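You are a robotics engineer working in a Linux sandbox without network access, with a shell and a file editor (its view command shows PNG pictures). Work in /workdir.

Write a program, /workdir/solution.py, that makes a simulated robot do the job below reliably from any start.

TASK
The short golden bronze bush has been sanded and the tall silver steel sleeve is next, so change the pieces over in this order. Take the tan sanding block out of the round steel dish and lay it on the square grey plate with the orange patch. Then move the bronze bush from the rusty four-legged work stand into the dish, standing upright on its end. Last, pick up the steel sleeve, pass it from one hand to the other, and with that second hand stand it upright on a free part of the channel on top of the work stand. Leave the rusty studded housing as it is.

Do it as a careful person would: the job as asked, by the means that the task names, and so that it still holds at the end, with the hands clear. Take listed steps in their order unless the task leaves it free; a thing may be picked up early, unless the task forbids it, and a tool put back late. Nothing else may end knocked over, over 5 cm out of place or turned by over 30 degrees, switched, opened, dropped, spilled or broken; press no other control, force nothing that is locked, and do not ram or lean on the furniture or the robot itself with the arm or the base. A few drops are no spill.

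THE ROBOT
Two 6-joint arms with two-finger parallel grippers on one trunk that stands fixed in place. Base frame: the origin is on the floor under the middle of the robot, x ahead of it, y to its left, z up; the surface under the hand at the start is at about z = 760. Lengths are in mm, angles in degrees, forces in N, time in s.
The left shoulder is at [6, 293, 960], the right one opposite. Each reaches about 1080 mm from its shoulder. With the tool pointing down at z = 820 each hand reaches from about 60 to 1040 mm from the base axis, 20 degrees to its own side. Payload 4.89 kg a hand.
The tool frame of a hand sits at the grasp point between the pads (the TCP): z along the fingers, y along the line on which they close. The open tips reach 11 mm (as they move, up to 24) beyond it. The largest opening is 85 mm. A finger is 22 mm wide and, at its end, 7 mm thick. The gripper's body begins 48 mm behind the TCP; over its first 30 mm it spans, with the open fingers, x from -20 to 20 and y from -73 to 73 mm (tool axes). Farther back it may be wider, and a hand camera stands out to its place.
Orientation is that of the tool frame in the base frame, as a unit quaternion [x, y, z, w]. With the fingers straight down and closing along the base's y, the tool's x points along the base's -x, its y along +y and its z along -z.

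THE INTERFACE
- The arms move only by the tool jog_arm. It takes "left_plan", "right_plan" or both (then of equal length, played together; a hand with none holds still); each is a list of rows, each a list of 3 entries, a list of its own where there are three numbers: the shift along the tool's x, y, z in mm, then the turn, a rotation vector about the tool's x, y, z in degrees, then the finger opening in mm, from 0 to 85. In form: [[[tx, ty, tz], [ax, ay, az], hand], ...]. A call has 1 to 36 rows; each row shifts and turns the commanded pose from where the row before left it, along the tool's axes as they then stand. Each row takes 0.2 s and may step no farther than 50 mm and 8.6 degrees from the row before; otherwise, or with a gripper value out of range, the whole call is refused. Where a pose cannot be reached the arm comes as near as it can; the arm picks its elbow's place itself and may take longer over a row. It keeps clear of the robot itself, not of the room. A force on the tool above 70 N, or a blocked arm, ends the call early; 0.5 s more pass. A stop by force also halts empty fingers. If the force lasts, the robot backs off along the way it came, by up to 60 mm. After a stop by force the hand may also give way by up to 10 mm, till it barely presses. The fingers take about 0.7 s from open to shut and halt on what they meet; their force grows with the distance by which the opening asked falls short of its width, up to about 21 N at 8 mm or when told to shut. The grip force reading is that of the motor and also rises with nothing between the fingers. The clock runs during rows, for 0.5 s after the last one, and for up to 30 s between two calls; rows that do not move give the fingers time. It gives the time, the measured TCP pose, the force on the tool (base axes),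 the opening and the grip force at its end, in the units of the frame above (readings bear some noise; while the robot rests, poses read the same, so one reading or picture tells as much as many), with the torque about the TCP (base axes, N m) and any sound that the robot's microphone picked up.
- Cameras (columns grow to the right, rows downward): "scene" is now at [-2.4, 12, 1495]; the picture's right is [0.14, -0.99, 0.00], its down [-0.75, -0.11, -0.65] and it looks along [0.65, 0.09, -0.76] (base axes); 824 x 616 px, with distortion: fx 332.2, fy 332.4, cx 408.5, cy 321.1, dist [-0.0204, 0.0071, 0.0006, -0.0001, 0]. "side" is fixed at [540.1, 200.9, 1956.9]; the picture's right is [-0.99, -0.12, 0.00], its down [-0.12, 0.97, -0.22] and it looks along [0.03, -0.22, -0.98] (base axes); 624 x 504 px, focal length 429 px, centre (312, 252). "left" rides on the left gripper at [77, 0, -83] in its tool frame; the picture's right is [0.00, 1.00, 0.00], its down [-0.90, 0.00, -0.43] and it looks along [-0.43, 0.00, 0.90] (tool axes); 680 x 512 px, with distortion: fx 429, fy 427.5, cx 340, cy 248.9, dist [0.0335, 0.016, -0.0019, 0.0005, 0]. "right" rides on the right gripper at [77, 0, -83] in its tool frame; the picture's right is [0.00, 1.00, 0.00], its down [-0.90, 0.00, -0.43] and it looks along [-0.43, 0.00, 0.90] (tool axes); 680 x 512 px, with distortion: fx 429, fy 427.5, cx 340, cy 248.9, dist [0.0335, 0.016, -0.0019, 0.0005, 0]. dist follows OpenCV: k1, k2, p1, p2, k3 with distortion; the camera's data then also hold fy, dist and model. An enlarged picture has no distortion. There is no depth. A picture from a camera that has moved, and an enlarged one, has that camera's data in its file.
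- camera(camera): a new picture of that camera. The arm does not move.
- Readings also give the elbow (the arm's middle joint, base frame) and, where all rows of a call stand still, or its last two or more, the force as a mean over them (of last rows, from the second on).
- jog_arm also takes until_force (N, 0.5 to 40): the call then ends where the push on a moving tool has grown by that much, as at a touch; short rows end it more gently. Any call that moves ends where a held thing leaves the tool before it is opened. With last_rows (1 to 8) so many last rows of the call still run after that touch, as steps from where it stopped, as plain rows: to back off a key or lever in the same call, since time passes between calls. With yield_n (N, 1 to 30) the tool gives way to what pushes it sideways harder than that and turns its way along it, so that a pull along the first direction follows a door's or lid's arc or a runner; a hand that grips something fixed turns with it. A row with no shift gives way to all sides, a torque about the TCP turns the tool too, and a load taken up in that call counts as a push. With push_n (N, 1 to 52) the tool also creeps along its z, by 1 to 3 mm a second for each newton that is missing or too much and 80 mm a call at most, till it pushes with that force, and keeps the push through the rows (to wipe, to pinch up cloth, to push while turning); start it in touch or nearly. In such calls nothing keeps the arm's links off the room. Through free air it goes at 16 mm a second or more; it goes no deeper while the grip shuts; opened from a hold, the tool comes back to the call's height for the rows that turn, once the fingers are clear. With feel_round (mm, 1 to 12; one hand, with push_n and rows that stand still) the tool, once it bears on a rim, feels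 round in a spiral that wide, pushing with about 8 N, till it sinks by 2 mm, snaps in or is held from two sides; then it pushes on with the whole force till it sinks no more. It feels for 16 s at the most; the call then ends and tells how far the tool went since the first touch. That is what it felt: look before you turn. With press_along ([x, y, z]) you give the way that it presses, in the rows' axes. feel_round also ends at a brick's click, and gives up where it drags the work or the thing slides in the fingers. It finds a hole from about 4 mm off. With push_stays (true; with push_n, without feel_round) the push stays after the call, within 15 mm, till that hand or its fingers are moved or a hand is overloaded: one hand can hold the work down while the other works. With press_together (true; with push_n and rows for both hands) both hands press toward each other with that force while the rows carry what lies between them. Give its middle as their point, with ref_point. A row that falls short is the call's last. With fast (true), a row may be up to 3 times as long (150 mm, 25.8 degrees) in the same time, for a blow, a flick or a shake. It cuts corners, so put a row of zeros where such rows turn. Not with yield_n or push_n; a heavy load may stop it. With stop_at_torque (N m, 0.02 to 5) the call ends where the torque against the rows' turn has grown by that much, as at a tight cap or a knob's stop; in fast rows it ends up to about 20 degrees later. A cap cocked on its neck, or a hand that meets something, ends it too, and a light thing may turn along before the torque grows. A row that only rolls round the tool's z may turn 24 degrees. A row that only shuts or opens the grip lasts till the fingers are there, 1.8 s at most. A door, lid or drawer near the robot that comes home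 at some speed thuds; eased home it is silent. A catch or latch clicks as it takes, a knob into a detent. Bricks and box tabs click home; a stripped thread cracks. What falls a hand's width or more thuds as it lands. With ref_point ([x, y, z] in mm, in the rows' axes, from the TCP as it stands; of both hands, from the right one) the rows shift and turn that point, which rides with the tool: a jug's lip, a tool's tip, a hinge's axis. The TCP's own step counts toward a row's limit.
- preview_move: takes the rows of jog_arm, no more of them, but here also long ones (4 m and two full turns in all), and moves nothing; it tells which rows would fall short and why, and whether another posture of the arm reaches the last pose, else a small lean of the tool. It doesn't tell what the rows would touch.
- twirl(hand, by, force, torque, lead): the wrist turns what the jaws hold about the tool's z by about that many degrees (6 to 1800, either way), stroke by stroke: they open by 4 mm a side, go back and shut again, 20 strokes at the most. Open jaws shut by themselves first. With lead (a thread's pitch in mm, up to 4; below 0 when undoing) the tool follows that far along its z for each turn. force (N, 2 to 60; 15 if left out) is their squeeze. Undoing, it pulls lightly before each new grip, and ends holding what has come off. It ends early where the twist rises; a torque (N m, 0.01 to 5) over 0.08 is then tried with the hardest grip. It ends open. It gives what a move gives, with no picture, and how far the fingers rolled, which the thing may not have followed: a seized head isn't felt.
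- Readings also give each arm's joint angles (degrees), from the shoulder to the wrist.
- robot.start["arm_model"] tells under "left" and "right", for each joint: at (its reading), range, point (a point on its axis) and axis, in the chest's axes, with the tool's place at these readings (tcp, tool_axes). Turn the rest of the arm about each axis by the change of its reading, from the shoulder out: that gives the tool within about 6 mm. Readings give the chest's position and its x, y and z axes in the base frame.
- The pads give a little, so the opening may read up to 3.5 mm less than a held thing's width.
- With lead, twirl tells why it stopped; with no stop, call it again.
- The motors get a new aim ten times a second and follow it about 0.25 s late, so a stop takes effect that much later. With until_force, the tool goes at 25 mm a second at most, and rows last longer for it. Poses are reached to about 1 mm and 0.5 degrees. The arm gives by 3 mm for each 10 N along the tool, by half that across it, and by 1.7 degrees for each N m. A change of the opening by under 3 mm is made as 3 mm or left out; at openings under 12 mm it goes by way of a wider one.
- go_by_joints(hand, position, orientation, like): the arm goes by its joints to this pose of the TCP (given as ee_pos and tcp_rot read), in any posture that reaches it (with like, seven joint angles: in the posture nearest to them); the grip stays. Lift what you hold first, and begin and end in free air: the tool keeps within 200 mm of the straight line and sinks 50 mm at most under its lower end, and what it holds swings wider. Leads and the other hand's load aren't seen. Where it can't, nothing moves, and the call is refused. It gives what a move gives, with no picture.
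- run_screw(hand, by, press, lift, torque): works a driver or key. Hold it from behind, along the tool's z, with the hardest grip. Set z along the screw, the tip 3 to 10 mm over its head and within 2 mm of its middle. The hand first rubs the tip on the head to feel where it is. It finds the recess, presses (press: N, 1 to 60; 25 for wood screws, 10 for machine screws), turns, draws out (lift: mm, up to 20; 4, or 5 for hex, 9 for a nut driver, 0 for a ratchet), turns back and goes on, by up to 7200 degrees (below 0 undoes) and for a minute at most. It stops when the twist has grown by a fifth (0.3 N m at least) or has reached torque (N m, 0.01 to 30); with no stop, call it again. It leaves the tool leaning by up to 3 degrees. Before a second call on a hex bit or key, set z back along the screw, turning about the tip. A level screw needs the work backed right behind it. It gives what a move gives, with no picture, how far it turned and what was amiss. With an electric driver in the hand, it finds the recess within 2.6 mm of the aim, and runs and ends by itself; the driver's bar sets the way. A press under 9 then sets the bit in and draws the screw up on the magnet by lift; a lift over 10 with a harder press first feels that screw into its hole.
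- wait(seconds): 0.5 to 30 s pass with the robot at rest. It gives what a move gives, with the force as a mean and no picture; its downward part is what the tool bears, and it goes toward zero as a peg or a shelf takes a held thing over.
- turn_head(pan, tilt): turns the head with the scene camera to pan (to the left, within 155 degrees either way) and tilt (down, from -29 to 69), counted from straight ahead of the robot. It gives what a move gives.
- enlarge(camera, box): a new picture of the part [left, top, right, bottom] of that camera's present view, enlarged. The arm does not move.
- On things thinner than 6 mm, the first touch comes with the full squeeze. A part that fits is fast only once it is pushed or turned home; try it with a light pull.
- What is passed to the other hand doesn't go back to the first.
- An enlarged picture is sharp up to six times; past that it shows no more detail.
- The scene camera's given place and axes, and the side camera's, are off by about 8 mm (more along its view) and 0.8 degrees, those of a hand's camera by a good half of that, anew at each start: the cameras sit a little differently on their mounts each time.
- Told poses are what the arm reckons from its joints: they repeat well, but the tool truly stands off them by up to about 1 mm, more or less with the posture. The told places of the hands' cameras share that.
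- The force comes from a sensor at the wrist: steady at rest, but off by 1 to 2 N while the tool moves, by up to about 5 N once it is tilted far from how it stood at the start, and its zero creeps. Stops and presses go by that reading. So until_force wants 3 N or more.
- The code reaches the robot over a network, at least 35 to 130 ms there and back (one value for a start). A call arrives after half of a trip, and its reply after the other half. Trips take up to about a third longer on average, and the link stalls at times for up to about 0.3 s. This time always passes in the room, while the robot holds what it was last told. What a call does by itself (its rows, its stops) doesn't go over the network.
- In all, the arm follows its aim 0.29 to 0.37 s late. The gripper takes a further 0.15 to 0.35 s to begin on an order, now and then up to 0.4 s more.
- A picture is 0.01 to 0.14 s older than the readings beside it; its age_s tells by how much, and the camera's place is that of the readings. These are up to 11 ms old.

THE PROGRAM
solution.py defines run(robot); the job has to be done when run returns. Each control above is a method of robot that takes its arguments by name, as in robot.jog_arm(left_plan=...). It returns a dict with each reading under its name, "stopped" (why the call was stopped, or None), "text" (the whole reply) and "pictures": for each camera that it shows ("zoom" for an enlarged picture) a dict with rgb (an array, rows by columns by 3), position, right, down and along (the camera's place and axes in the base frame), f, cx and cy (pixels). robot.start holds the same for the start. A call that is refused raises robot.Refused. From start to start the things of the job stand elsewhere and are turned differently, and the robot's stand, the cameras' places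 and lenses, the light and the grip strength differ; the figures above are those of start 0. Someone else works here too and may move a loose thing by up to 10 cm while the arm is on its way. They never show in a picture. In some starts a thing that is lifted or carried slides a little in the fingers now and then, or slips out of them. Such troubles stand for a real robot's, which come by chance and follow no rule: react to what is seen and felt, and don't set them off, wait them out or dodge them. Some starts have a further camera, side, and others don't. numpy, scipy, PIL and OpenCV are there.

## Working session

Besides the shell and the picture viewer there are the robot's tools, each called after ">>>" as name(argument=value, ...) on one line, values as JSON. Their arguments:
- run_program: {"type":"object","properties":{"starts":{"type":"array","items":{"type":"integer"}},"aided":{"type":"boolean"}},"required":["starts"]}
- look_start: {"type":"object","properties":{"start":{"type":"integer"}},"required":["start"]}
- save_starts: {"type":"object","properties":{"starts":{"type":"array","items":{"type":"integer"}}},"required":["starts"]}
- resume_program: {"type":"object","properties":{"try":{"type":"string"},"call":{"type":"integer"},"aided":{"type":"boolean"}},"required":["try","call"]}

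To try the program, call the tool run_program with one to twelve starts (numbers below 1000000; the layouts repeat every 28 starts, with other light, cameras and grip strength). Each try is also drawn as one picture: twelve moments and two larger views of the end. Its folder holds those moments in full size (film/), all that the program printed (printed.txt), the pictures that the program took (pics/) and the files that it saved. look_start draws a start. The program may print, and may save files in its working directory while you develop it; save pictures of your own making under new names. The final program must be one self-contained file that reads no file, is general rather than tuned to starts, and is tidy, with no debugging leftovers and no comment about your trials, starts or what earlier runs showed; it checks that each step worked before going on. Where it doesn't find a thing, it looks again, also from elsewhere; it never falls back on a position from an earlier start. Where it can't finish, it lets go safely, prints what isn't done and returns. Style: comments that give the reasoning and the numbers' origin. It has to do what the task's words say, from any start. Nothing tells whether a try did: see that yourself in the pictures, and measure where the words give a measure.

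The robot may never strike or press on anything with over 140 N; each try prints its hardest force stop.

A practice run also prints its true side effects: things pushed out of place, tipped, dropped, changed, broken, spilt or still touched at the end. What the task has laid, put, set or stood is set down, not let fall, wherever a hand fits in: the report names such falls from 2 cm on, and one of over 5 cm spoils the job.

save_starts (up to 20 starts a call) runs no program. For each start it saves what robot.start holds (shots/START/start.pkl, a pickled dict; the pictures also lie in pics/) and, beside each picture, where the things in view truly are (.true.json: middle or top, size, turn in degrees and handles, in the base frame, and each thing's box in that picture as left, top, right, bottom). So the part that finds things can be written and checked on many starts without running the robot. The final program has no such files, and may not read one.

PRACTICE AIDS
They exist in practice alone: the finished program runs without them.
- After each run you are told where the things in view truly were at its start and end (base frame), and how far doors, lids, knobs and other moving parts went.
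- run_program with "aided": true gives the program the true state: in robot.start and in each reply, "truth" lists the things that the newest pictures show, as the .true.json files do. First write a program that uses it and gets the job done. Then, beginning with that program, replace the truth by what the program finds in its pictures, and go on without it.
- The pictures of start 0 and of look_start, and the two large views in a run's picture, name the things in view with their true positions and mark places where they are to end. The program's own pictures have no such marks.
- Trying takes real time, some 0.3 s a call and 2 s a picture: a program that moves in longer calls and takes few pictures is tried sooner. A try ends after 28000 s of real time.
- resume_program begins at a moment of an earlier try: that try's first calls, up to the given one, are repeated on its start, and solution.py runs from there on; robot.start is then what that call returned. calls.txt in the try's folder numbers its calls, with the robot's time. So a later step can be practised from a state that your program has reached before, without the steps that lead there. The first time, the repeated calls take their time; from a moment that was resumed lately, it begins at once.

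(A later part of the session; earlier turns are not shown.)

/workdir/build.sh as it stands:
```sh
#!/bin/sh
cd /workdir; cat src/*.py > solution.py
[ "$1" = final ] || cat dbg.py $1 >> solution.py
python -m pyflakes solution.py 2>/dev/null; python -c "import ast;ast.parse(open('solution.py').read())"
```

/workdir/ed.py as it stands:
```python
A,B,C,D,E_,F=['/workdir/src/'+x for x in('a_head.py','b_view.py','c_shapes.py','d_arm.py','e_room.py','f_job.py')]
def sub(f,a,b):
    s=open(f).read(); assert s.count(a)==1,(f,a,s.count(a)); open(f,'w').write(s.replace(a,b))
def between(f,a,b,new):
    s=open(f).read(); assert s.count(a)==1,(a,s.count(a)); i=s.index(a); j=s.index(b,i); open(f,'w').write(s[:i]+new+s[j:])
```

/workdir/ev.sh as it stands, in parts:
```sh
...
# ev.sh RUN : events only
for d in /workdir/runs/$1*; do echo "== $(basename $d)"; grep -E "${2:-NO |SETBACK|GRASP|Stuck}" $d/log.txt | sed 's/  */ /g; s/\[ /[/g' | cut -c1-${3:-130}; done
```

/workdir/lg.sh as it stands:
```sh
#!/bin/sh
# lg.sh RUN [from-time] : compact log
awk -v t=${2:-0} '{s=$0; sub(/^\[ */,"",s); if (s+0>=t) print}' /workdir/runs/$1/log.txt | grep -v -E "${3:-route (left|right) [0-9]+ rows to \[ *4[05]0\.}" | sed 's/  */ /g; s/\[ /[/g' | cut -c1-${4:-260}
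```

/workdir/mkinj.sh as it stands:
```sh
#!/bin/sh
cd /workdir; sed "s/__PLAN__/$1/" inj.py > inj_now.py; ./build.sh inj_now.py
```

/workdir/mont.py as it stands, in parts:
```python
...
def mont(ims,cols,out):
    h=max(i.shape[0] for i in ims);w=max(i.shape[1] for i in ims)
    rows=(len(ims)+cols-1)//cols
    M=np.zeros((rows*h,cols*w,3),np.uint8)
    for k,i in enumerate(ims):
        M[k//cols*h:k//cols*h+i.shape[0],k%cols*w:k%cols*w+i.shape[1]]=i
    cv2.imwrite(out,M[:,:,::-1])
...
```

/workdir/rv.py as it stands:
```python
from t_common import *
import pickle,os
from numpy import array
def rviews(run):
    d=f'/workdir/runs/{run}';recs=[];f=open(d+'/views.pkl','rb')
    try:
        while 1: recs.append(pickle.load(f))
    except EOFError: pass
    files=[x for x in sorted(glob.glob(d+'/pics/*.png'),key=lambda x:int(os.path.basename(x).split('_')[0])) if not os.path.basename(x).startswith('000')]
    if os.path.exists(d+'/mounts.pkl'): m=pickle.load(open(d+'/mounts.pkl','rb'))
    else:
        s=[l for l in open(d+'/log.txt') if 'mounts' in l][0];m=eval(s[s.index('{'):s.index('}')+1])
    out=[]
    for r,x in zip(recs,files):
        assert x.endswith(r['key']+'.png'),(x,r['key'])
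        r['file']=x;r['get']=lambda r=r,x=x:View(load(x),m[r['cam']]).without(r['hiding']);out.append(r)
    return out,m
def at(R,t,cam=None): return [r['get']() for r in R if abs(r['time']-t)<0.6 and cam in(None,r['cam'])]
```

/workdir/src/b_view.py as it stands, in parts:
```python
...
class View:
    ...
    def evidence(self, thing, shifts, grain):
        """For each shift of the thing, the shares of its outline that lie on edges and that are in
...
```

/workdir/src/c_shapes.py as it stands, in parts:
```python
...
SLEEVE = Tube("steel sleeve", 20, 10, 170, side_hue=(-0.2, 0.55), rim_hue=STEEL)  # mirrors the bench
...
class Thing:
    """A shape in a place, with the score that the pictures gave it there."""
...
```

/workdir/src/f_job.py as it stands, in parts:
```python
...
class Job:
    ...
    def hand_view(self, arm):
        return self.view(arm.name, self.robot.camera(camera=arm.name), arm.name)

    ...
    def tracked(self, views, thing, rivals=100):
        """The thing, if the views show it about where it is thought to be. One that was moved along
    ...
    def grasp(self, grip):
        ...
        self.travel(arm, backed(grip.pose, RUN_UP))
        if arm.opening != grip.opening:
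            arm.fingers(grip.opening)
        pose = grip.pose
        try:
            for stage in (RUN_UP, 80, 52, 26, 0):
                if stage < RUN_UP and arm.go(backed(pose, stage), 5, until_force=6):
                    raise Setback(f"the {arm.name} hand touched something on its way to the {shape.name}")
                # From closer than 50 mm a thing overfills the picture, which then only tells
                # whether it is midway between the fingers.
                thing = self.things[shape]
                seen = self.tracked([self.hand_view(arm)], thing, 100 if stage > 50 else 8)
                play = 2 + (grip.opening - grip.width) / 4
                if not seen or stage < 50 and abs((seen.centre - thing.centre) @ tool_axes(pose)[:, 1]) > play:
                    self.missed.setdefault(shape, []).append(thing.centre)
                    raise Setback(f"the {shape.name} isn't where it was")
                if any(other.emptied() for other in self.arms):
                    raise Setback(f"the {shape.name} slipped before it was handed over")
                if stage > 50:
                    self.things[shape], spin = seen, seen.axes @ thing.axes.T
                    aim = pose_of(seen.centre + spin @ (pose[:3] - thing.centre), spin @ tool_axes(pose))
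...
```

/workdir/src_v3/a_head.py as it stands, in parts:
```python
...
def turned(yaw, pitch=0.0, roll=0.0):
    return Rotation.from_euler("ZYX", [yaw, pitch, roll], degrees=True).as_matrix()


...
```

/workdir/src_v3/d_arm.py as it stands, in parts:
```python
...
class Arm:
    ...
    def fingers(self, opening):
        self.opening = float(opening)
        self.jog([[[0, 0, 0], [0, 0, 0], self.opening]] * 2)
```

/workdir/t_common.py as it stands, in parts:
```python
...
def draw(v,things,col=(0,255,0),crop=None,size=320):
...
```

```bash
cd /workdir && s=20; t=$(grep "INJECT move steel dish" runs/022_start$s/log.txt | sed 's/^\[ *//; s/\].*//'); ./lg.sh 022_start$s $t "route|2v OK (stand|dish|plate|block|sleeve)" 230 | head -48
```

```text
[217.2] jog left 2 [880.9 156.3 1007.8 -10.4 20. ] w48.3 F[1.2 -1.9 0.1] 
[217.2] plan 41 steel dish [530. 49.1 774. ] lean0 
[217.2] INJECT move steel dish [55.6 -2. 0. ]
[218.8] jog left 4 [881.3 156.6 1025.7 -10.4 20. ] w48.3 F[1.3 -1.3 -3.5] 
[221.0] SETBACK what was held has slipped out of the fingers
[221.0] jog RAISED Setback('what was held has slipped out of the fingers')
[229.2] jog left 10 [804.6 137.3 1178.2 -16.4 19.9] w0.0 F[1.1 -1. -0.9] 
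[232.3] jog left 11 [449.8 419.4 1229.2 -0.2 0.3] w0.0 F[0.5 -0.4 -0.2] 
[234.4] jog left 2 [449.8 419.1 1229.2 -0.2 0.2] w85.0 F[1. -0.5 0.4] 
[234.4] guesses 2v None bush[903.5 162.3 990. ] lean0 yaw0 s0.56 | bush[879.6 401.3 785. ] lean0 yaw0 s0.25 | bush[727.2 291.2 785. ] lean0 yaw0 s0.22 (1.4s)
[241.1] jog left 21 [877.5 180.2 1179.3 150.4 -24.7] w85.0 F[1.1 -0.5 -0.3] 
[249.2] jog left 36 [804.3 162.9 1156.3 -0.1 15.1] w85.0 F[1.3 -1.1 0. ] 
[251.6] jog left 8 [840.4 272.1 1139.2 -60.1 25. ] w85.0 F[1.7 -0.4 -0.6] 
[251.6] guesses 3v [903.5 162.3 990. ] bush[902.4 162.7 990. ] lean0 yaw0 s0.68 | bush[868.8 131.6 990. ] lean0 yaw0 s0.13 | bush[832. 195.9 785. ] lean0 yaw0 s0.07 
[255.7] jog left 13 [449.7 419.1 1229. 0.1 0.2] w85.0 F[0.5 0.3 -0.4] 
[255.7] tracked 2v NO dish[580.7 41.8 774. ] lean0 yaw0 s0.04 d[-4.9 -5.3 0. ] vis2.0 far0.68@56 
[255.7] tracked 1v NO dish[579.1 43.6 774. ] lean0 yaw0 s0.04 d[-6.5 -3.5 0. ] vis1.0 far0.70@55 
[255.7] guesses 2v None dish[530.1 49.3 774. ] lean0 yaw0 s0.68 | dish[475.2 28.5 774. ] lean0 yaw0 s0.32 | dish[858.6 -262.5 774. ] lean0 yaw0 s0.23 
[260.0] jog left 11 [561. 49.8 965.1 -0.2 -25.1] w85.0 F[-0.9 1. -0.1] 
[263.7] jog left 14 [504.7 -45.9 941.1 75.3 15.2] w85.0 F[-0.1 -1.2 0.2] 
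[270.5] jog left 30 [505.2 145.1 941.1 -75.3 15.4] w85.0 F[0.8 0.4 0.4] 
[270.5] guesses 3v [530.1 49.3 774. ] dish[530.2 49. 774. ] lean0 yaw0 s0.65 
[274.3] jog left 13 [449.2 418.8 1230.3 0. 0.3] w85.0 F[-0.1 -0.4 -0.6] 
[274.3] tracked 2v OK bush[903.4 162.4 990. ] lean0 yaw0 s0.55 d[1. -0.3 0. ] vis2.0 far0.55@1 
[274.3] grips left 124 72 [0. 55.] o75 | 74 [0. 55.] o63 | 75 [0. 50.] o63 (1.1s)
[274.3] grips right 13 101 [0. 55.] o75 | 102 [0. 55.] o63 | 123 [-180. -55.] o63 
[274.3] plan 75 steel dish [530.2 49. 774. ] lean0 (5.4s)
[274.3] GRASP left bronze bush 75 [896.3 162.7 1006.1 0. 50. ] 63.0 49.0 0
[285.0] jog left 13 [811.4 162.4 1075.2 0.2 49.5] w85.0 F[1.4 -2.4 -0.9] 
[286.7] jog left 2 [811.6 162.5 1074.8 0.2 49.6] w63.4 F[2. -2.7 -1.5] 
[286.7] tracked 1v OK bush[903.7 162.6 990. ] lean0 yaw0 s0.49 d[1.3 -0.1 0. ] vis1.0 far0.29@44 
[289.1] jog left 7 [836.8 162. 1057.4 -0.3 50.1] w63.4 F[1.8 -3.4 -1. ] 
[289.1] tracked 1v OK bush[904.2 162.5 990. ] lean0 yaw0 s0.47 d[0.5 -0.1 0. ] vis1.0 far0.45@100 
[291.2] jog left 6 [858.3 162.8 1039.5 0.2 50.1] w63.4 F[2.4 -3.3 -0.9] 
[291.2] tracked 1v OK bush[902.6 161.1 990. ] lean0 yaw0 s0.43 d[-1.7 -1.4 0. ] vis1.0 far0.42@97 
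[293.2] jog left 5 [876.6 161.5 1023.1 -0.3 50.1] w63.4 F[2.6 -3. -1.6] 
[293.2] tracked 1v OK bush[914.3 160.5 990. ] lean0 yaw0 s0.47 d[11.7 -0.7 0. ] vis1.0 far0.45@9 
[295.3] jog left 6 [897. 161.3 1006.1 0.2 49.9] w63.4 F[1.8 -3.3 -0.8] 
[295.3] tracked 1v NO bush[897.4 168.1 990. ] lean0 yaw0 s0.21 d[-5.2 7. 0. ] vis1.0 far0.21@9 
[295.3] SETBACK the bronze bush isn't where it was
[296.6] jog left 2 [896.9 161.3 1006.2 0.2 49.9] w63.4 F[1.5 -3.2 -0.9] 
[299.7] jog left 12 [812.1 161.1 1077.2 0.2 49.9] w63.4 F[2.9 -3.3 -1.5] 
[306.8] jog left 13 [449.5 421.8 1227.7 -0.3 0.5] w63.4 F[1.1 -0.3 -0.3] 
[308.3] jog left 2 [449.8 421.7 1227.4 -0.5 0.3] w85.0 F[0.4 -0.2 -0.2] 
[308.3] tracked 2v OK bush[903.5 162.4 990. ] lean0 yaw0 s0.55 d[1. 1.2 0. ] vis2.0 far0.55@2 
[308.3] grips left 118 99 [-30. 15.] o22 | 100 [-40. 15.] o22 | 101 [-30. 20.] o22 (1.1s)
[308.3] grips right 9 124 [-180. -55.] o63 | 131 [-180. -55.] o75 | 131 [-180. -60.] o63 
[308.3] plan 99 steel dish [530.2 49. 774. ] lean0 (6.0s)
```

```bash
cd /workdir && cat > e4.py <<'E'
from rv import *
ims=[]
R,m=rviews('022_start26')
g=Thing(SLEEVE,(709.3,59.5,880.7),turned(89))
for t in (395.2,402.1,404.4):
    for v in at(R,t):
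        print(t,v.evidence(g,np.zeros((1,3)),2.0).T*100); ims.append(cv2.resize(draw(v,[g]),(480,360)))
R,m=rviews('022_start21')
g=Thing(SLEEVE,(759.2,60,880.7),turned(89))
for t in (313.2,319.7,324.5):
    for v in at(R,t):
        print(t,v.evidence(g,np.zeros((1,3)),2.0).T*100); ims.append(cv2.resize(draw(v,[g]),(480,360)))
mont(ims,4,'o.png')
E
python e4.py
```

```text
395.2 [[ 42.1 100.   80.8  84.5]]
395.2 [[24.9 97.4 53.  53. ]]
402.1 [[ 48.  100.   77.8  77.8]]
404.4 [[ 47.6 100.   77.8  77.8]]
313.2 [[ 39.3 100.   74.1  74.1]]
313.2 [[ 19.  100.   44.5  52.9]]
319.7 [[ 47.4 100.   66.7  66.7]]
324.5 [[ 54.3 100.   71.5  71.5]]
```

View /workdir/o.png

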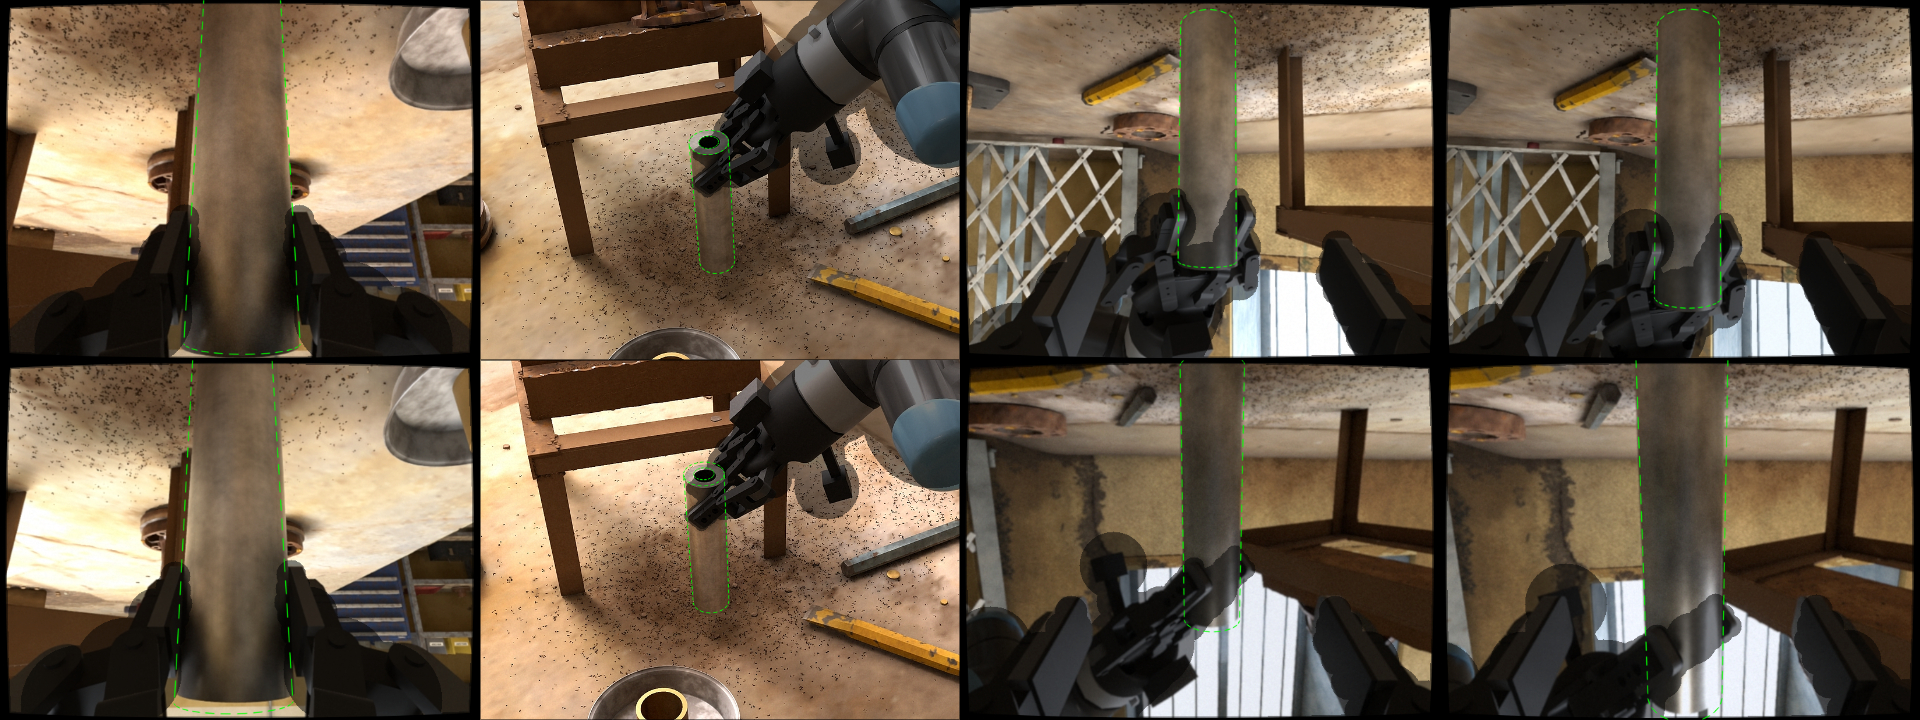

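```bash
cd /workdir && python - <<'E'
from ed import *
sub(F,'''                # From closer than 50 mm a thing overfills the picture, which then only tells
                # whether it is midway between the fingers.
                thing = self.things[shape]
                seen = self.tracked([self.hand_view(arm)], thing, 100 if stage > 50 else 8)
''','''                # From closer than 50 mm a thing overfills the picture, which then only tells
                # whether it is midway between the fingers. What the other hand holds can't be far.
                thing, loose = self.things[shape], not any(other.load for other in self.arms)
                seen = self.tracked([self.hand_view(arm)], thing, 100 if loose and stage > 50 else 8)
''')
E
./mkinj.sh "[('block',None,0.25,0.8),('bush',None,0.1,0.9),('sleeve','right',0.25,0.95)]"
```

```text
(no output)
```

>>> run_program(starts=[20,21,24,26,9,11])

```text
start 20: the program ran to its end; ended at 484 s after 221 calls; force stops 0; side effects: bronze bush was let fall 5 cm into its place; picture: runs/023_start20/film.png
truly, at the start (base frame, mm): sanding block middle [530.0, 50.0, 793.0], turned -90.0 degrees; motor base plate middle [466.0, -277.0, 767.0], turned -43.0 degrees; bronze bush middle [883.0, 157.0, 990.0], turned -90.0 degrees; nut dish top [530.0, 50.0, 774.0], turned -90.0 degrees; shaft sleeve middle [515.0, 354.0, 845.0], turned 108.0 degrees
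truly, at the end (base frame, mm): sanding block middle [466.0, -278.0, 789.0], turned -59.0 degrees; motor base plate middle [466.0, -277.0, 767.0], turned -43.0 degrees; bronze bush middle [531.0, 48.0, 799.0], turned -142.0 degrees; nut dish top [531.0, 49.0, 774.0], turned -91.0 degrees; shaft sleeve middle [881.0, 159.0, 1050.0], turned 165.0 degrees; work stand channel top [901.0, 90.0, 965.0], turned -75.0 degrees; lattice gate middle [526.0, -636.0, 1183.0], turned to 0.0 degrees (shut 32.0, open -35.0); slatted gate leaf middle [414.0, -691.0, 1186.0], turned to 0.0 degrees (shut 0.0, open 170.0)
truly, parts that move: lattice gate turns from 32 (shut) to -35 (open) degrees: 0 at the start, 0 to 0 on the way, 0 at the end; slatted gate leaf turns from 0 (shut) to 170 (open) degrees: 0 at the start, 0 to 0 on the way, 0 at the end
INJECT block [ 480.1 -199.8  816.5]
Trying again: let go for practice.
Trying again: the sanding block isn't where it was.
INJECT bush [578.3  62.5 857.7]
Trying again: let go for practice.
INJECT sleeve [610.7 219.9 880.9]
Trying again: let go for practice.
Done: the block is on the plate, the bush in the dish and the sleeve on the channel.

start 21: the program ran to its end; ended at 711 s after 310 calls; force stops 0; side effects: bush tipped; picture: runs/023_start21/film.png
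truly, at the start (base frame, mm): sanding block middle [580.0, 100.0, 793.0], turned -90.0 degrees; motor base plate middle [517.0, -249.0, 767.0], turned 174.0 degrees; bronze bush middle [933.0, 207.0, 990.0], turned -90.0 degrees; nut dish top [580.0, 100.0, 774.0], turned -90.0 degrees; shaft sleeve middle [503.0, 387.0, 845.0], turned -105.0 degrees; work stand channel top [951.0, 140.0, 965.0], turned -75.0 degrees; lattice gate middle [576.0, -586.0, 1183.0], turned to 0.0 degrees (shut 32.0, open -35.0)
truly, at the end (base frame, mm): sanding block middle [516.0, -253.0, 789.0], turned -90.0 degrees; motor base plate middle [517.0, -249.0, 767.0], turned 174.0 degrees; bronze bush middle [582.0, 100.0, 799.0], turned 160.0 degrees; nut dish top [580.0, 100.0, 774.0], turned -90.0 degrees; shaft sleeve middle [931.0, 209.0, 1050.0], turned -19.0 degrees; lattice gate middle [576.0, -586.0, 1183.0], turned to 0.0 degrees (shut 32.0, open -35.0); slatted gate leaf middle [464.0, -641.0, 1186.0], turned to 0.0 degrees (shut 0.0, open 170.0)
truly, parts that move: lattice gate turns from 32 (shut) to -35 (open) degrees: 0 at the start, 0 to 0 on the way, 0 at the end; slatted gate leaf turns from 0 (shut) to 170 (open) degrees: 0 at the start, 0 to 0 on the way, 0 at the end
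INJECT block [ 535.8 -140.8  817.5]
Trying again: let go for practice.
Trying again: the sanding block isn't where it was.
Trying again: what was held has slipped out of the fingers.
INJECT bush [737.5 147.1 911.6]
Trying again: let go for practice.
INJECT sleeve [725.8  99.5 879.7]
Trying again: let go for practice.
Trying again: what was held has slipped out of the fingers.
Trying again: what was held has slipped out of the fingers.
Done: the block is on the plate, the bush in the dish and the sleeve on the channel.

start 24: the program ran to its end; ended at 454 s after 176 calls; force stops 0; side effects: sanding block was dropped, not set down; picture: runs/023_start24/film.png
truly, at the start (base frame, mm): sanding block middle [580.0, 0.0, 793.0], turned -90.0 degrees; motor base plate middle [444.0, -402.0, 767.0], turned -92.0 degrees; bronze bush middle [933.0, 107.0, 990.0], turned -90.0 degrees; nut dish top [580.0, 0.0, 774.0], turned -90.0 degrees; shaft sleeve middle [533.0, 422.0, 845.0], turned -11.0 degrees; lattice gate middle [576.0, -686.0, 1183.0], turned to 0.0 degrees (shut 32.0, open -35.0)
truly, at the end (base frame, mm): 
truly, parts that move: lattice gate turns from 32 (shut) to -35 (open) degrees: 0 at the start, 0 to 0 on the way, 0 at the end; slatted gate leaf turns from 0 (shut) to 170 (open) degrees: 0 at the start, 0 to 0 on the way, 0 at the end
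INJECT block [548.4 -93.8 849.5]
Trying again: let go for practice.
Can't finish: the sanding block is nowhere to be seen.
Not done: lay the sanding block on the grey plate.
Not done: stand the bronze bush in the dish.
Not done: pass the steel sleeve from hand to hand and stand it on the channel.

start 26: the program ran to its end; ended at 583 s after 211 calls; force stops 0; side effects: sanding block on the floor; sanding block was dropped, not set down; picture: runs/023_start26/film.png
truly, at the start (base frame, mm): sanding block middle [530.0, 100.0, 793.0], turned -90.0 degrees; motor base plate middle [437.0, -248.0, 767.0], turned -25.0 degrees; bronze bush middle [883.0, 207.0, 990.0], turned -90.0 degrees; nut dish top [530.0, 100.0, 774.0], turned -90.0 degrees; shaft sleeve middle [464.0, 409.0, 845.0], turned 45.0 degrees; work stand channel top [901.0, 140.0, 965.0], turned -75.0 degrees
truly, at the end (base frame, mm): sanding block middle [-65.0, 461.0, 15.0], turned 49.0 degrees; motor base plate middle [437.0, -248.0, 767.0], turned -25.0 degrees; bronze bush middle [883.0, 207.0, 990.0], turned -90.0 degrees; nut dish top [529.0, 103.0, 774.0], turned -86.0 degrees; shaft sleeve middle [464.0, 409.0, 845.0], turned 45.0 degrees; work stand channel top [901.0, 140.0, 965.0], turned -75.0 degrees; lattice gate middle [527.0, -586.0, 1183.0], turned to 0.0 degrees (shut 32.0, open -35.0); slatted gate leaf middle [414.0, -641.0, 1186.0], turned to 0.0 degrees (shut 0.0, open 170.0)
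truly, parts that move: lattice gate turns from 32 (shut) to -35 (open) degrees: 0 at the start, 0 to 0 on the way, 0 at the end; slatted gate leaf turns from 0 (shut) to 170 (open) degrees: 0 at the start, 0 to 0 on the way, 0 at the end
INJECT block [503.5   2.5 849. ]
Trying again: let go for practice.
Trying again: the sanding block isn't where it was.
Can't finish: the sanding block is nowhere to be seen.
Not done: lay the sanding block on the grey plate.
Not done: stand the bronze bush in the dish.
Not done: pass the steel sleeve from hand to hand and stand it on the channel.

start 9: the program ran to its end; ended at 488 s after 237 calls; force stops 0; side effects: none; picture: runs/023_start9/film.png
truly, at the start (base frame, mm): sanding block middle [580.0, 50.0, 793.0], turned -90.0 degrees; motor base plate middle [415.0, -198.0, 767.0], turned -164.0 degrees; bronze bush middle [933.0, 157.0, 990.0], turned -90.0 degrees; nut dish top [580.0, 50.0, 774.0], turned -90.0 degrees; shaft sleeve middle [745.0, 210.0, 845.0], turned -139.0 degrees
truly, at the end (base frame, mm): sanding block middle [415.0, -197.0, 789.0], turned -120.0 degrees; motor base plate middle [415.0, -198.0, 767.0], turned -164.0 degrees; bronze bush middle [586.0, 61.0, 799.0], turned -169.0 degrees; nut dish top [587.0, 60.0, 774.0], turned -100.0 degrees; shaft sleeve middle [932.0, 158.0, 1050.0], turned -11.0 degrees; lattice gate middle [577.0, -636.0, 1183.0], turned to 0.0 degrees (shut 32.0, open -35.0); slatted gate leaf middle [464.0, -691.0, 1186.0], turned to 0.0 degrees (shut 0.0, open 170.0)
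truly, parts that move: lattice gate turns from 32 (shut) to -35 (open) degrees: 0 at the start, 0 to 0 on the way, 0 at the end; slatted gate leaf turns from 0 (shut) to 170 (open) degrees: 0 at the start, 0 to 0 on the way, 0 at the end
INJECT block [ 561.9 -101.6  845.9]
Trying again: let go for practice.
INJECT bush [645.8  71.5 859.4]
Trying again: let go for practice.
INJECT sleeve [756.   42.7 880.7]
Trying again: let go for practice.
Trying again: the steel sleeve slid in the fingers or touched something.
Done: the block is on the plate, the bush in the dish and the sleeve on the channel.

start 11: the program ran to its end; ended at 392 s after 199 calls; force stops 0; side effects: none; picture: runs/023_start11/film.png
truly, at the start (base frame, mm): sanding block middle [530.0, 100.0, 793.0], turned -90.0 degrees; motor base plate middle [434.0, -333.0, 767.0], turned 86.0 degrees; bronze bush middle [883.0, 207.0, 990.0], turned -90.0 degrees; nut dish top [530.0, 100.0, 774.0], turned -90.0 degrees; shaft sleeve middle [484.0, 263.0, 845.0], turned 75.0 degrees; lattice gate middle [526.0, -586.0, 1183.0], turned to 0.0 degrees (shut 32.0, open -35.0)
truly, at the end (base frame, mm): sanding block middle [430.0, -333.0, 789.0], turned -130.0 degrees; motor base plate middle [434.0, -333.0, 767.0], turned 86.0 degrees; bronze bush middle [532.0, 101.0, 799.0], turned 29.0 degrees; nut dish top [531.0, 100.0, 774.0], turned -90.0 degrees; shaft sleeve middle [879.0, 208.0, 1050.0], turned 153.0 degrees; lattice gate middle [526.0, -586.0, 1183.0], turned to 0.0 degrees (shut 32.0, open -35.0); slatted gate leaf middle [414.0, -641.0, 1186.0], turned to 0.0 degrees (shut 0.0, open 170.0)
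truly, parts that move: lattice gate turns from 32 (shut) to -35 (open) degrees: 0 at the start, 0 to 0 on the way, 0 at the end; slatted gate leaf turns from 0 (shut) to 170 (open) degrees: 0 at the start, 0 to 0 on the way, 0 at the end
INJECT block [497.  -54.4 847.4]
Trying again: let go for practice.
INJECT bush [ 765.3  169.5 1042.6]
Trying again: let go for practice.
INJECT sleeve [697.4 109.1 879.7]
Trying again: let go for practice.
Done: the block is on the plate, the bush in the dish and the sleeve on the channel.
```

View /workdir/runs/023_start26/film.png

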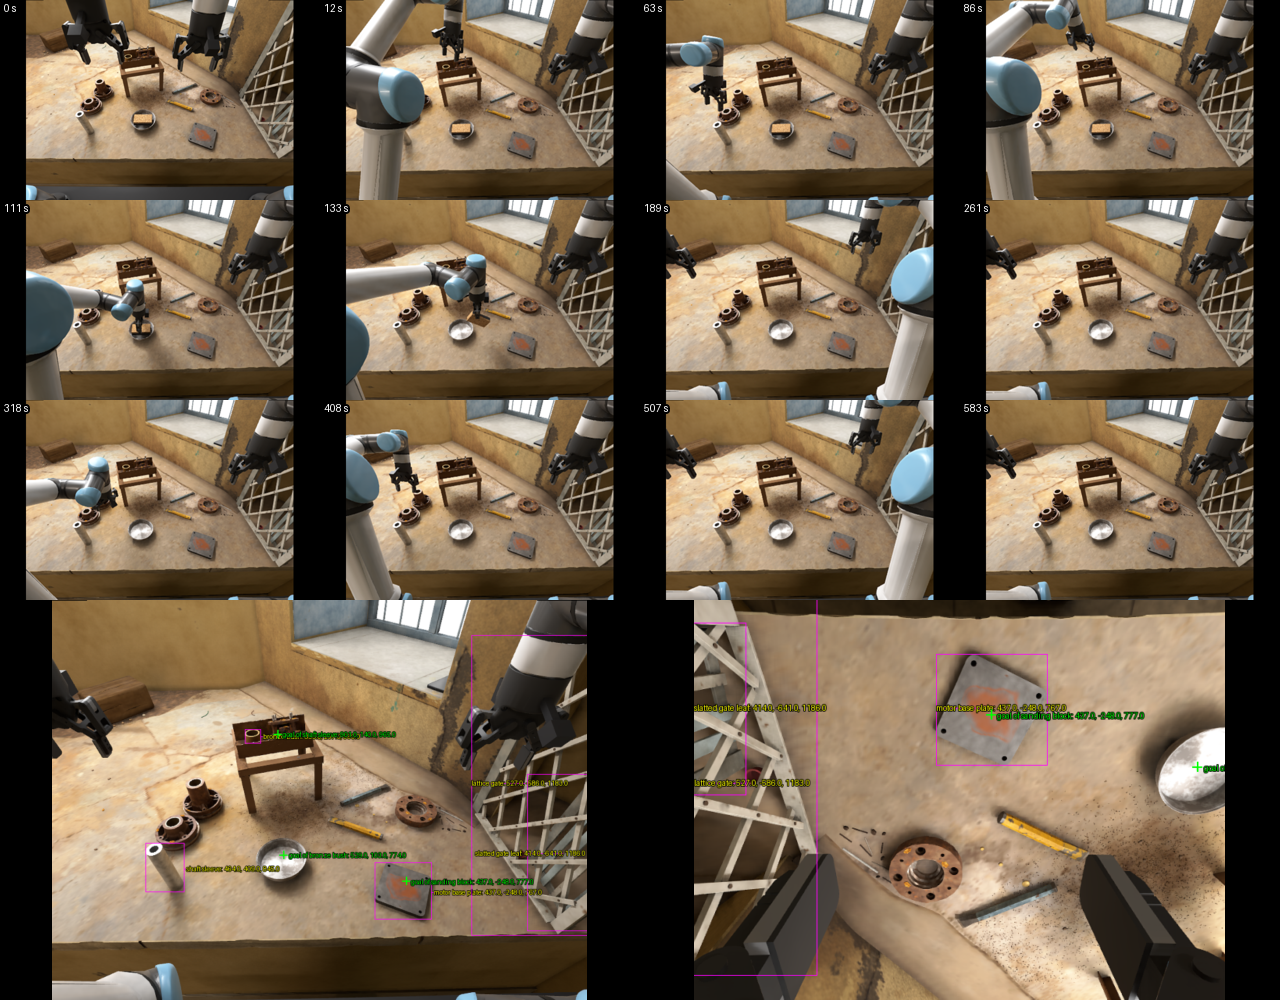

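View /workdir/runs/023_start24/film.png

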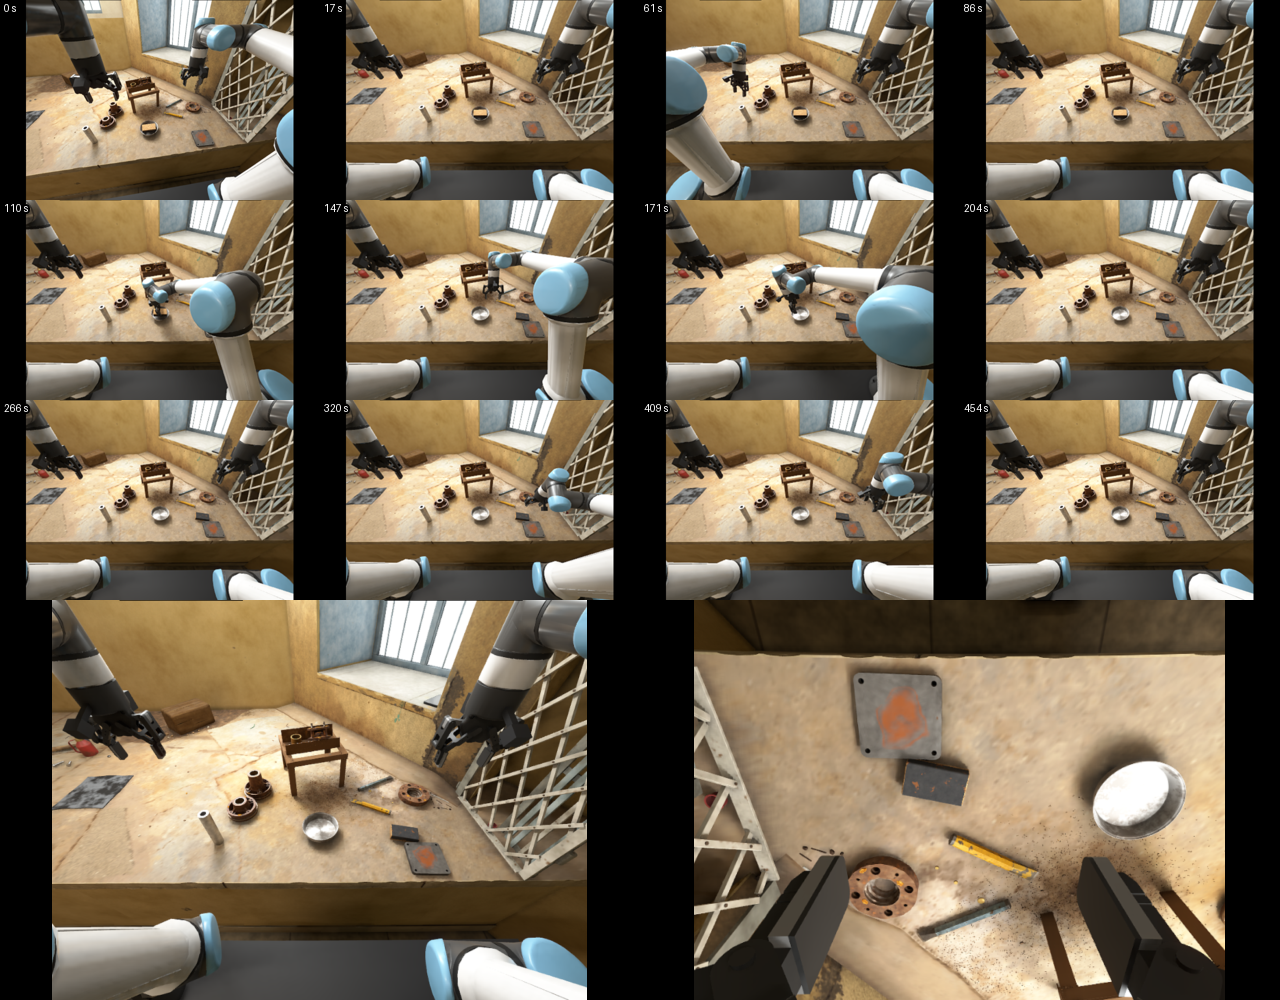

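```bash
cd /workdir && for s in 26 24; do echo == $s; t=$(grep "INJECT" runs/023_start$s/log.txt | head -1| sed 's/^\[ *//; s/\].*//'); ./lg.sh 023_start$s $t "route|2v OK (stand|plate|bush|sleeve)" 230 | head -48; done
```

```text
== 26
[120.0] jog left 7 [503.5 2.5 866. -90.3 0. ] w62.1 F[0. -0.8 -0.8] 
[120.0] INJECT ('block', None, 0.2865908238945438) block[503.5 2.5 849. ] lean0 yaw-90 s0.00
[124.4] SETBACK let go for practice
[132.8] jog left 10 [504. 1.9 966.1 -90.2 0.3] w31.2 F[-0.4 -0.4 -1. ] 
[136.8] jog left 16 [448.2 419.2 1230.5 0.1 -0.1] w30.7 F[-0.4 -0.9 -0.4] 
[139.0] jog left 2 [448.3 419.1 1230.4 0.1 -0.1] w85.0 F[-0.4 -1. 0.5] 
[139.0] guesses 2v None block[583.2 413.3 775. ] lean0 yaw124 s0.44 | block[617. -92.4 775. ] lean0 yaw64 s0.29 | block[856.3 30.1 775. ] lean0 yaw-0 s0.25 (13.4s)
[155.6] jog right 10 [538.2 1.4 968.8 -0. -24.7] w85.0 F[-1.5 -0.9 1.3] 
[158.0] jog right 7 [409.1 -24.8 943.5 15. 15.1] w85.0 F[0.3 0.8 0.5] 
[161.7] jog right 14 [455.3 86.6 941.3 -59.9 14.8] w85.0 F[-0.2 -0.6 -0.1] 
[161.7] guesses 3v [504.6 0.8 775.5] block[445.9 9.2 788.5] lean30 yaw141 s0.19 | block[473.5 9.6 788.5] lean30 yaw159 s0.18 | block[447.3 41.3 786.1] lean12 yaw119 s0.18 (5.4s)
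[171.2] jog right 14 [397.6 -299.1 1231.1 -0.1 0.5] w85.0 F[-0.3 -0.3 0.3] 
[173.2] jog left 6 [541. 339.8 1200.8 40. -19.8] w85.0 F[-0.1 -0.5 0.4] 
[175.5] jog left 7 [709.7 330.4 1190. -0. -5.2] w85.0 F[-0.5 -0.6 0. ] 
[177.9] jog left 7 [670. 129.8 1190.9 -45.2 -14.6] w85.0 F[-0.6 -0.8 0.1] 
[180.3] jog left 7 [519.9 139.5 1200.1 -89.7 -24.7] w85.0 F[-0.5 -1.1 -0.9] 
[184.0] jog left 13 [450.4 419.8 1230.5 -0.1 -0.1] w85.0 F[0. -1.3 -0.1] 
[186.7] jog right 9 [540.3 -340.3 1199.5 -40. -20.4] w85.0 F[-0.9 0.7 0.2] 
[189.5] jog right 9 [710.5 -329.6 1190.3 -0. -5. ] w85.0 F[-0.6 -0.2 0.2] 
[191.8] jog right 7 [668.7 -129.2 1188.8 45.2 -14.9] w85.0 F[-0.6 -1.9 0.4] 
[194.3] jog right 7 [520.2 -140.8 1200. 89.7 -25.1] w85.0 F[0.2 -1.8 0.4] 
[197.7] jog right 12 [400.6 -299.8 1229.4 0.3 -0.1] w85.0 F[-0.2 0.4 -0.4] 
[197.7] guesses 10v None block[697.3 341.9 775. ] lean0 yaw119 s0.28 | block[726.2 358.1 775. ] lean0 yaw131 s0.27 | block[600. 418.5 775. ] lean0 yaw128 s0.23 (57.8s)
[230.8] jog left 12 [713.6 315.5 966.3 -60.2 -25.2] w85.0 F[-0.5 -0.2 -0.7] 
[234.5] jog left 13 [611.4 292.1 942.6 30. 14.9] w85.0 F[0.3 -1.1 0. ] 
[237.0] jog left 8 [611.9 390.7 942.4 -30.1 15.4] w85.0 F[0.4 -1. -0.1] 
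[237.0] guesses 3v [697.3 341.9 775. ] block[700.9 349. 796.1] lean24 yaw113 s0.30 | block[723. 361.6 782.5] lean15 yaw135 s0.26 | block[722.3 354.3 796.1] lean24 yaw126 s0.26 (3.7s)
[242.8] jog left 5 [627.7 403.4 965.9 -29.8 -25. ] w85.0 F[-1. 0. -0.3] 
[248.0] jog left 21 [574.7 322.8 942.7 75. 14.9] w85.0 F[0.2 -0.4 -0.4] 
[251.8] jog left 14 [684.7 369.8 942.4 150.1 15. ] w85.0 F[-1.3 -0.5 0.6] 
[251.8] guesses 3v [600. 418.5 775. ] (4.1s)
[261.1] jog left 21 [448.7 418.6 1228.4 -0.2 0.2] w85.0 F[0. -1.2 -0.1] 
[261.1] tracked 2v OK dish[527.8 102.4 774. ] lean0 yaw0 s0.61 d[-1. 3.7 0. ] vis2.0 far0.61@4 
[261.1] tracked 2v OK block[706.2 347.6 796.1] lean24 yaw116 s0.40 d[5.3 -1.4 0. ] vis1.1 far0.35@18 
[261.1] grips left 194 54 [293.4 5. ] o85 | 56 [293.4 10. ] o85 | 56 [293.4 0. ] o85 
[261.1] grips right 0 
[261.1] plan 73 grey plate [436.5 -249.6 774. ] lean0 (3.1s)
[261.1] GRASP left sanding block 73 [713.4 320.2 827.7 293.4 5. ] 85.0 62 0
[269.4] jog left 12 [710.4 328.9 938. -66.6 5.3] w85.0 F[-0.2 -0.4 -0.1] 
[269.4] tracked 1v OK block[701.5 345.9 796.1] lean24 yaw117 s0.31 d[0.6 -3.1 0. ] vis1.0 far0.32@65 
[271.8] jog left 7 [712.2 324.2 907.1 -63.1 4.8] w85.0 F[0.2 -0.6 0.4] 
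[271.8] tracked 1v OK block[699. 343.8 796.1] lean24 yaw119 s0.31 d[-2.5 -2.1 0. ] vis1.0 far0.31@3 
[274.1] jog left 6 [712.2 320.5 880.1 -61.8 4.8] w85.0 F[-0.3 -0.4 -0.4] 
[274.1] tracked 1v NO block[699.4 343. 796.1] lean24 yaw121 s0.24 d[0.4 -0.8 0. ] vis1.0 far0.24@4 
[274.1] SETBACK the sanding block isn't where it was
[275.5] jog left 2 [712.1 320.5 880.2 -61.8 4.8] w85.0 F[-0.4 -0.1 -0.4] 
[277.5] jog left 6 [709. 324.2 937. -61.3 5.3] w85.0 F[-0.5 -1. -0.1] 
[284.4] jog left 12 [449.2 418.5 1230.4 0.1 0.3] w85.0 F[0.1 -0.3 -0.3] 
== 24
[112.1] jog right 7 [549.3 -89.5 865.9 78.2 -15. ] w62.1 F[0.7 0.6 -0.8] 
[112.1] INJECT ('block', None, 0.26426255500492724) block[548.4 -93.8 849.5] lean0 yaw78 s0.00
[116.5] SETBACK let go for practice
[124.8] jog right 10 [551.5 -79.8 965. 78.3 -14.9] w31.3 F[0.6 0.6 -0.8] 
[128.2] jog right 13 [400.8 -300.6 1229.4 -0.1 -0.2] w30.8 F[0.1 -0.2 0.1] 
[130.1] jog right 2 [400.7 -300.1 1229.6 -0.1 0. ] w85.0 F[0.2 -0.3 -0.1] 
[130.1] guesses 2v None block[727. 237. 775.] lean0 yaw117 s0.38 | block[630.2 312.8 775. ] lean0 yaw126 s0.37 | block[781.3 265. 775. ] lean0 yaw129 s0.34 (13.9s)
[147.0] jog right 10 [580.4 -91.5 968.1 0.1 -25.1] w85.0 F[0.3 -0.5 0.4] 
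[149.2] jog right 7 [449.8 -94.4 942.4 -0.1 15.1] w85.0 F[-0.3 0. 0.5] 
[151.7] jog right 8 [499.4 -179.3 942.2 59.8 15.2] w85.0 F[-0.3 -0.4 0.4] 
[151.7] guesses 3v [548.8 -93.8 775.3] block[507.4 -65.9 783. ] lean12 yaw131 s0.28 | block[508.5 -85.6 804.4] lean33 yaw154 s0.26 | block[491.6 -83. 788.5] lean30 yaw132 s0.25 (5.9s)
[160.5] jog right 10 [539.3 -65.3 974.1 0.2 -25.1] w85.0 F[0.5 -1.1 0.4] 
[163.6] jog right 11 [482.5 -161. 950. 75. 15.2] w85.0 F[-0.1 0.7 1.1] 
[171.2] jog right 34 [507.3 32.8 949.6 -90. 15. ] w85.0 F[0.2 0. -0.1] 
[171.2] guesses 3v [507.4 -65.9 783. ] block[651.6 64.3 793. ] lean0 yaw132 s0.25 | block[648.6 67.3 806.5] lean30 yaw-45 s0.21 | block[524.6 -60.6 788.5] lean30 yaw-37 s0.20 (4.5s)
[179.8] jog right 15 [399.8 -300.5 1230.1 0.1 0. ] w85.0 F[0.1 0.1 -0.3] 
[181.9] jog left 6 [540.3 340.5 1199.8 40.5 -19.9] w85.0 F[-0.4 1. -1. ] 
[184.1] jog left 7 [709.7 329.7 1190.8 -0.2 -5.2] w85.0 F[-0.5 0.2 -0.2] 
[186.4] jog left 7 [669.3 129.3 1188.9 -45. -15. ] w85.0 F[0.1 0.7 -0.4] 
[188.7] jog left 7 [520.9 141.2 1199.7 -89.9 -25.1] w85.0 F[1. -0.2 -0.4] 
[192.2] jog left 13 [450.7 419.5 1230.3 -0.3 -0.1] w85.0 F[-0.2 0.2 -0.1] 
[194.3] jog right 7 [539.5 -340. 1200.7 -40. -19.9] w85.0 F[-0.3 -0.4 0.9] 
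[196.6] jog right 7 [710.4 -329.8 1190.1 0.2 -5.2] w85.0 F[-0.5 -0.2 0.7] 
[198.8] jog right 7 [670.5 -130.1 1188.9 44.8 -15.2] w85.0 F[0.1 -0.1 -0.5] 
[201.1] jog right 7 [520.6 -140.1 1199.4 90. -24.7] w85.0 F[0.6 -0.4 -0.8] 
[204.3] jog right 12 [400.1 -300.1 1230. 0. 0.3] w85.0 F[0.9 0.1 0.5] 
[204.3] guesses 10v None block[746.3 242.6 775. ] lean0 yaw120 s0.30 | block[616.7 -347.6 775. ] lean0 yaw78 s0.27 | block[613.1 -365. 775. ] lean0 yaw78 s0.25 (57.1s)
[236.8] jog right 9 [646.7 -348.2 965.8 0.2 -25.5] w85.0 F[0.4 0. 0.5] 
[239.9] jog right 7 [519.3 -347. 940.9 -0.1 15.3] w85.0 F[0.6 0.3 0.8] 
[243.2] jog right 8 [566.6 -262.3 943.6 -60.1 15. ] w85.0 F[0.8 0.4 -0.6] 
[243.2] guesses 3v [616.7 -347.6 775. ] block[617.6 -364. 788.5] lean30 yaw-102 s0.28 | block[612.7 -362.2 775. ] lean0 yaw78 s0.23 | block[683.1 -282.7 788.5] lean30 yaw78 s0.23 (3.0s)
[249.4] jog right 11 [399.6 -300.9 1228.9 0.2 0.3] w85.0 F[0.4 0.2 -0.2] 
[252.7] jog left 13 [762.4 271.1 966.2 60. -25.1] w85.0 F[-0.8 1.1 -0.4] 
[255.6] jog left 10 [647.4 241.9 941.5 0. 15.3] w85.0 F[-0.7 0. 0.3] 
[258.1] jog left 8 [697.3 157.6 942.3 60.2 14.9] w85.0 F[-0.2 0. 0.4] 
[258.1] guesses 3v [746.3 242.6 775. ] block[755.3 238.9 788.5] lean30 yaw127 s0.31 | block[696.6 249.3 788.5] lean30 yaw-175 s0.30 | block[751.9 240.3 786.1] lean12 yaw116 s0.28 (4.7s)
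[266.4] jog left 13 [449.4 421. 1228.4 -0.1 0.2] w85.0 F[-0.3 0.7 -0.6] 
[270.1] jog right 15 [786.9 -424.8 967.5 74.9 -25.2] w85.0 F[1.1 0.4 -1.1] 
[275.1] jog right 21 [692.9 -404.2 941.8 -30.3 15.1] w85.0 F[0.4 0.2 0. ] 
[277.4] jog right 7 [746.1 -331.6 922.3 -75.1 25.1] w85.0 F[0.3 0. -0.9] 
[277.4] guesses 3v [778.8 -453.7 775. ] block[776.5 -454.7 775. ] lean0 yaw172 s0.25 | block[771. -464.5 788.5] lean30 yaw-167 s0.21 | block[788.4 -445.1 775. ] lean0 yaw125 s0.20 (3.6s)
[284.9] jog right 15 [401.6 -301.6 1231.8 0.5 -0.2] w85.0 F[0. -0.9 0.1] 
[288.3] jog left 9 [676. 313.8 968.3 -15. -25. ] w85.0 F[0.3 1.4 -1.5] 
[291.8] jog left 9 [559.6 272.8 940.5 29.9 14.9] w85.0 F[-0.4 0.2 0.7] 
[294.3] jog left 8 [645.2 223.5 942.6 90.2 15.5] w85.0 F[0.3 0.4 -0.3] 
[294.3] guesses 3v [645. 322.4 775. ] block[657. 283.4 791.5] lean31 yaw155 s0.29 | block[673.3 261.5 788.5] lean30 yaw176 s0.26 | block[644.2 318.8 775. ] lean0 yaw129 s0.25 (4.1s)
[302.0] jog left 14 [450.7 422.6 1228.6 -0.2 0.3] w85.0 F[-0.2 0.5 -0.3] 
[302.0] tracked 2v OK dish[580.4 -0.9 774. ] lean0 yaw0 s0.63 d[0.8 0.2 0. ] vis2.0 far0.63@1 
```

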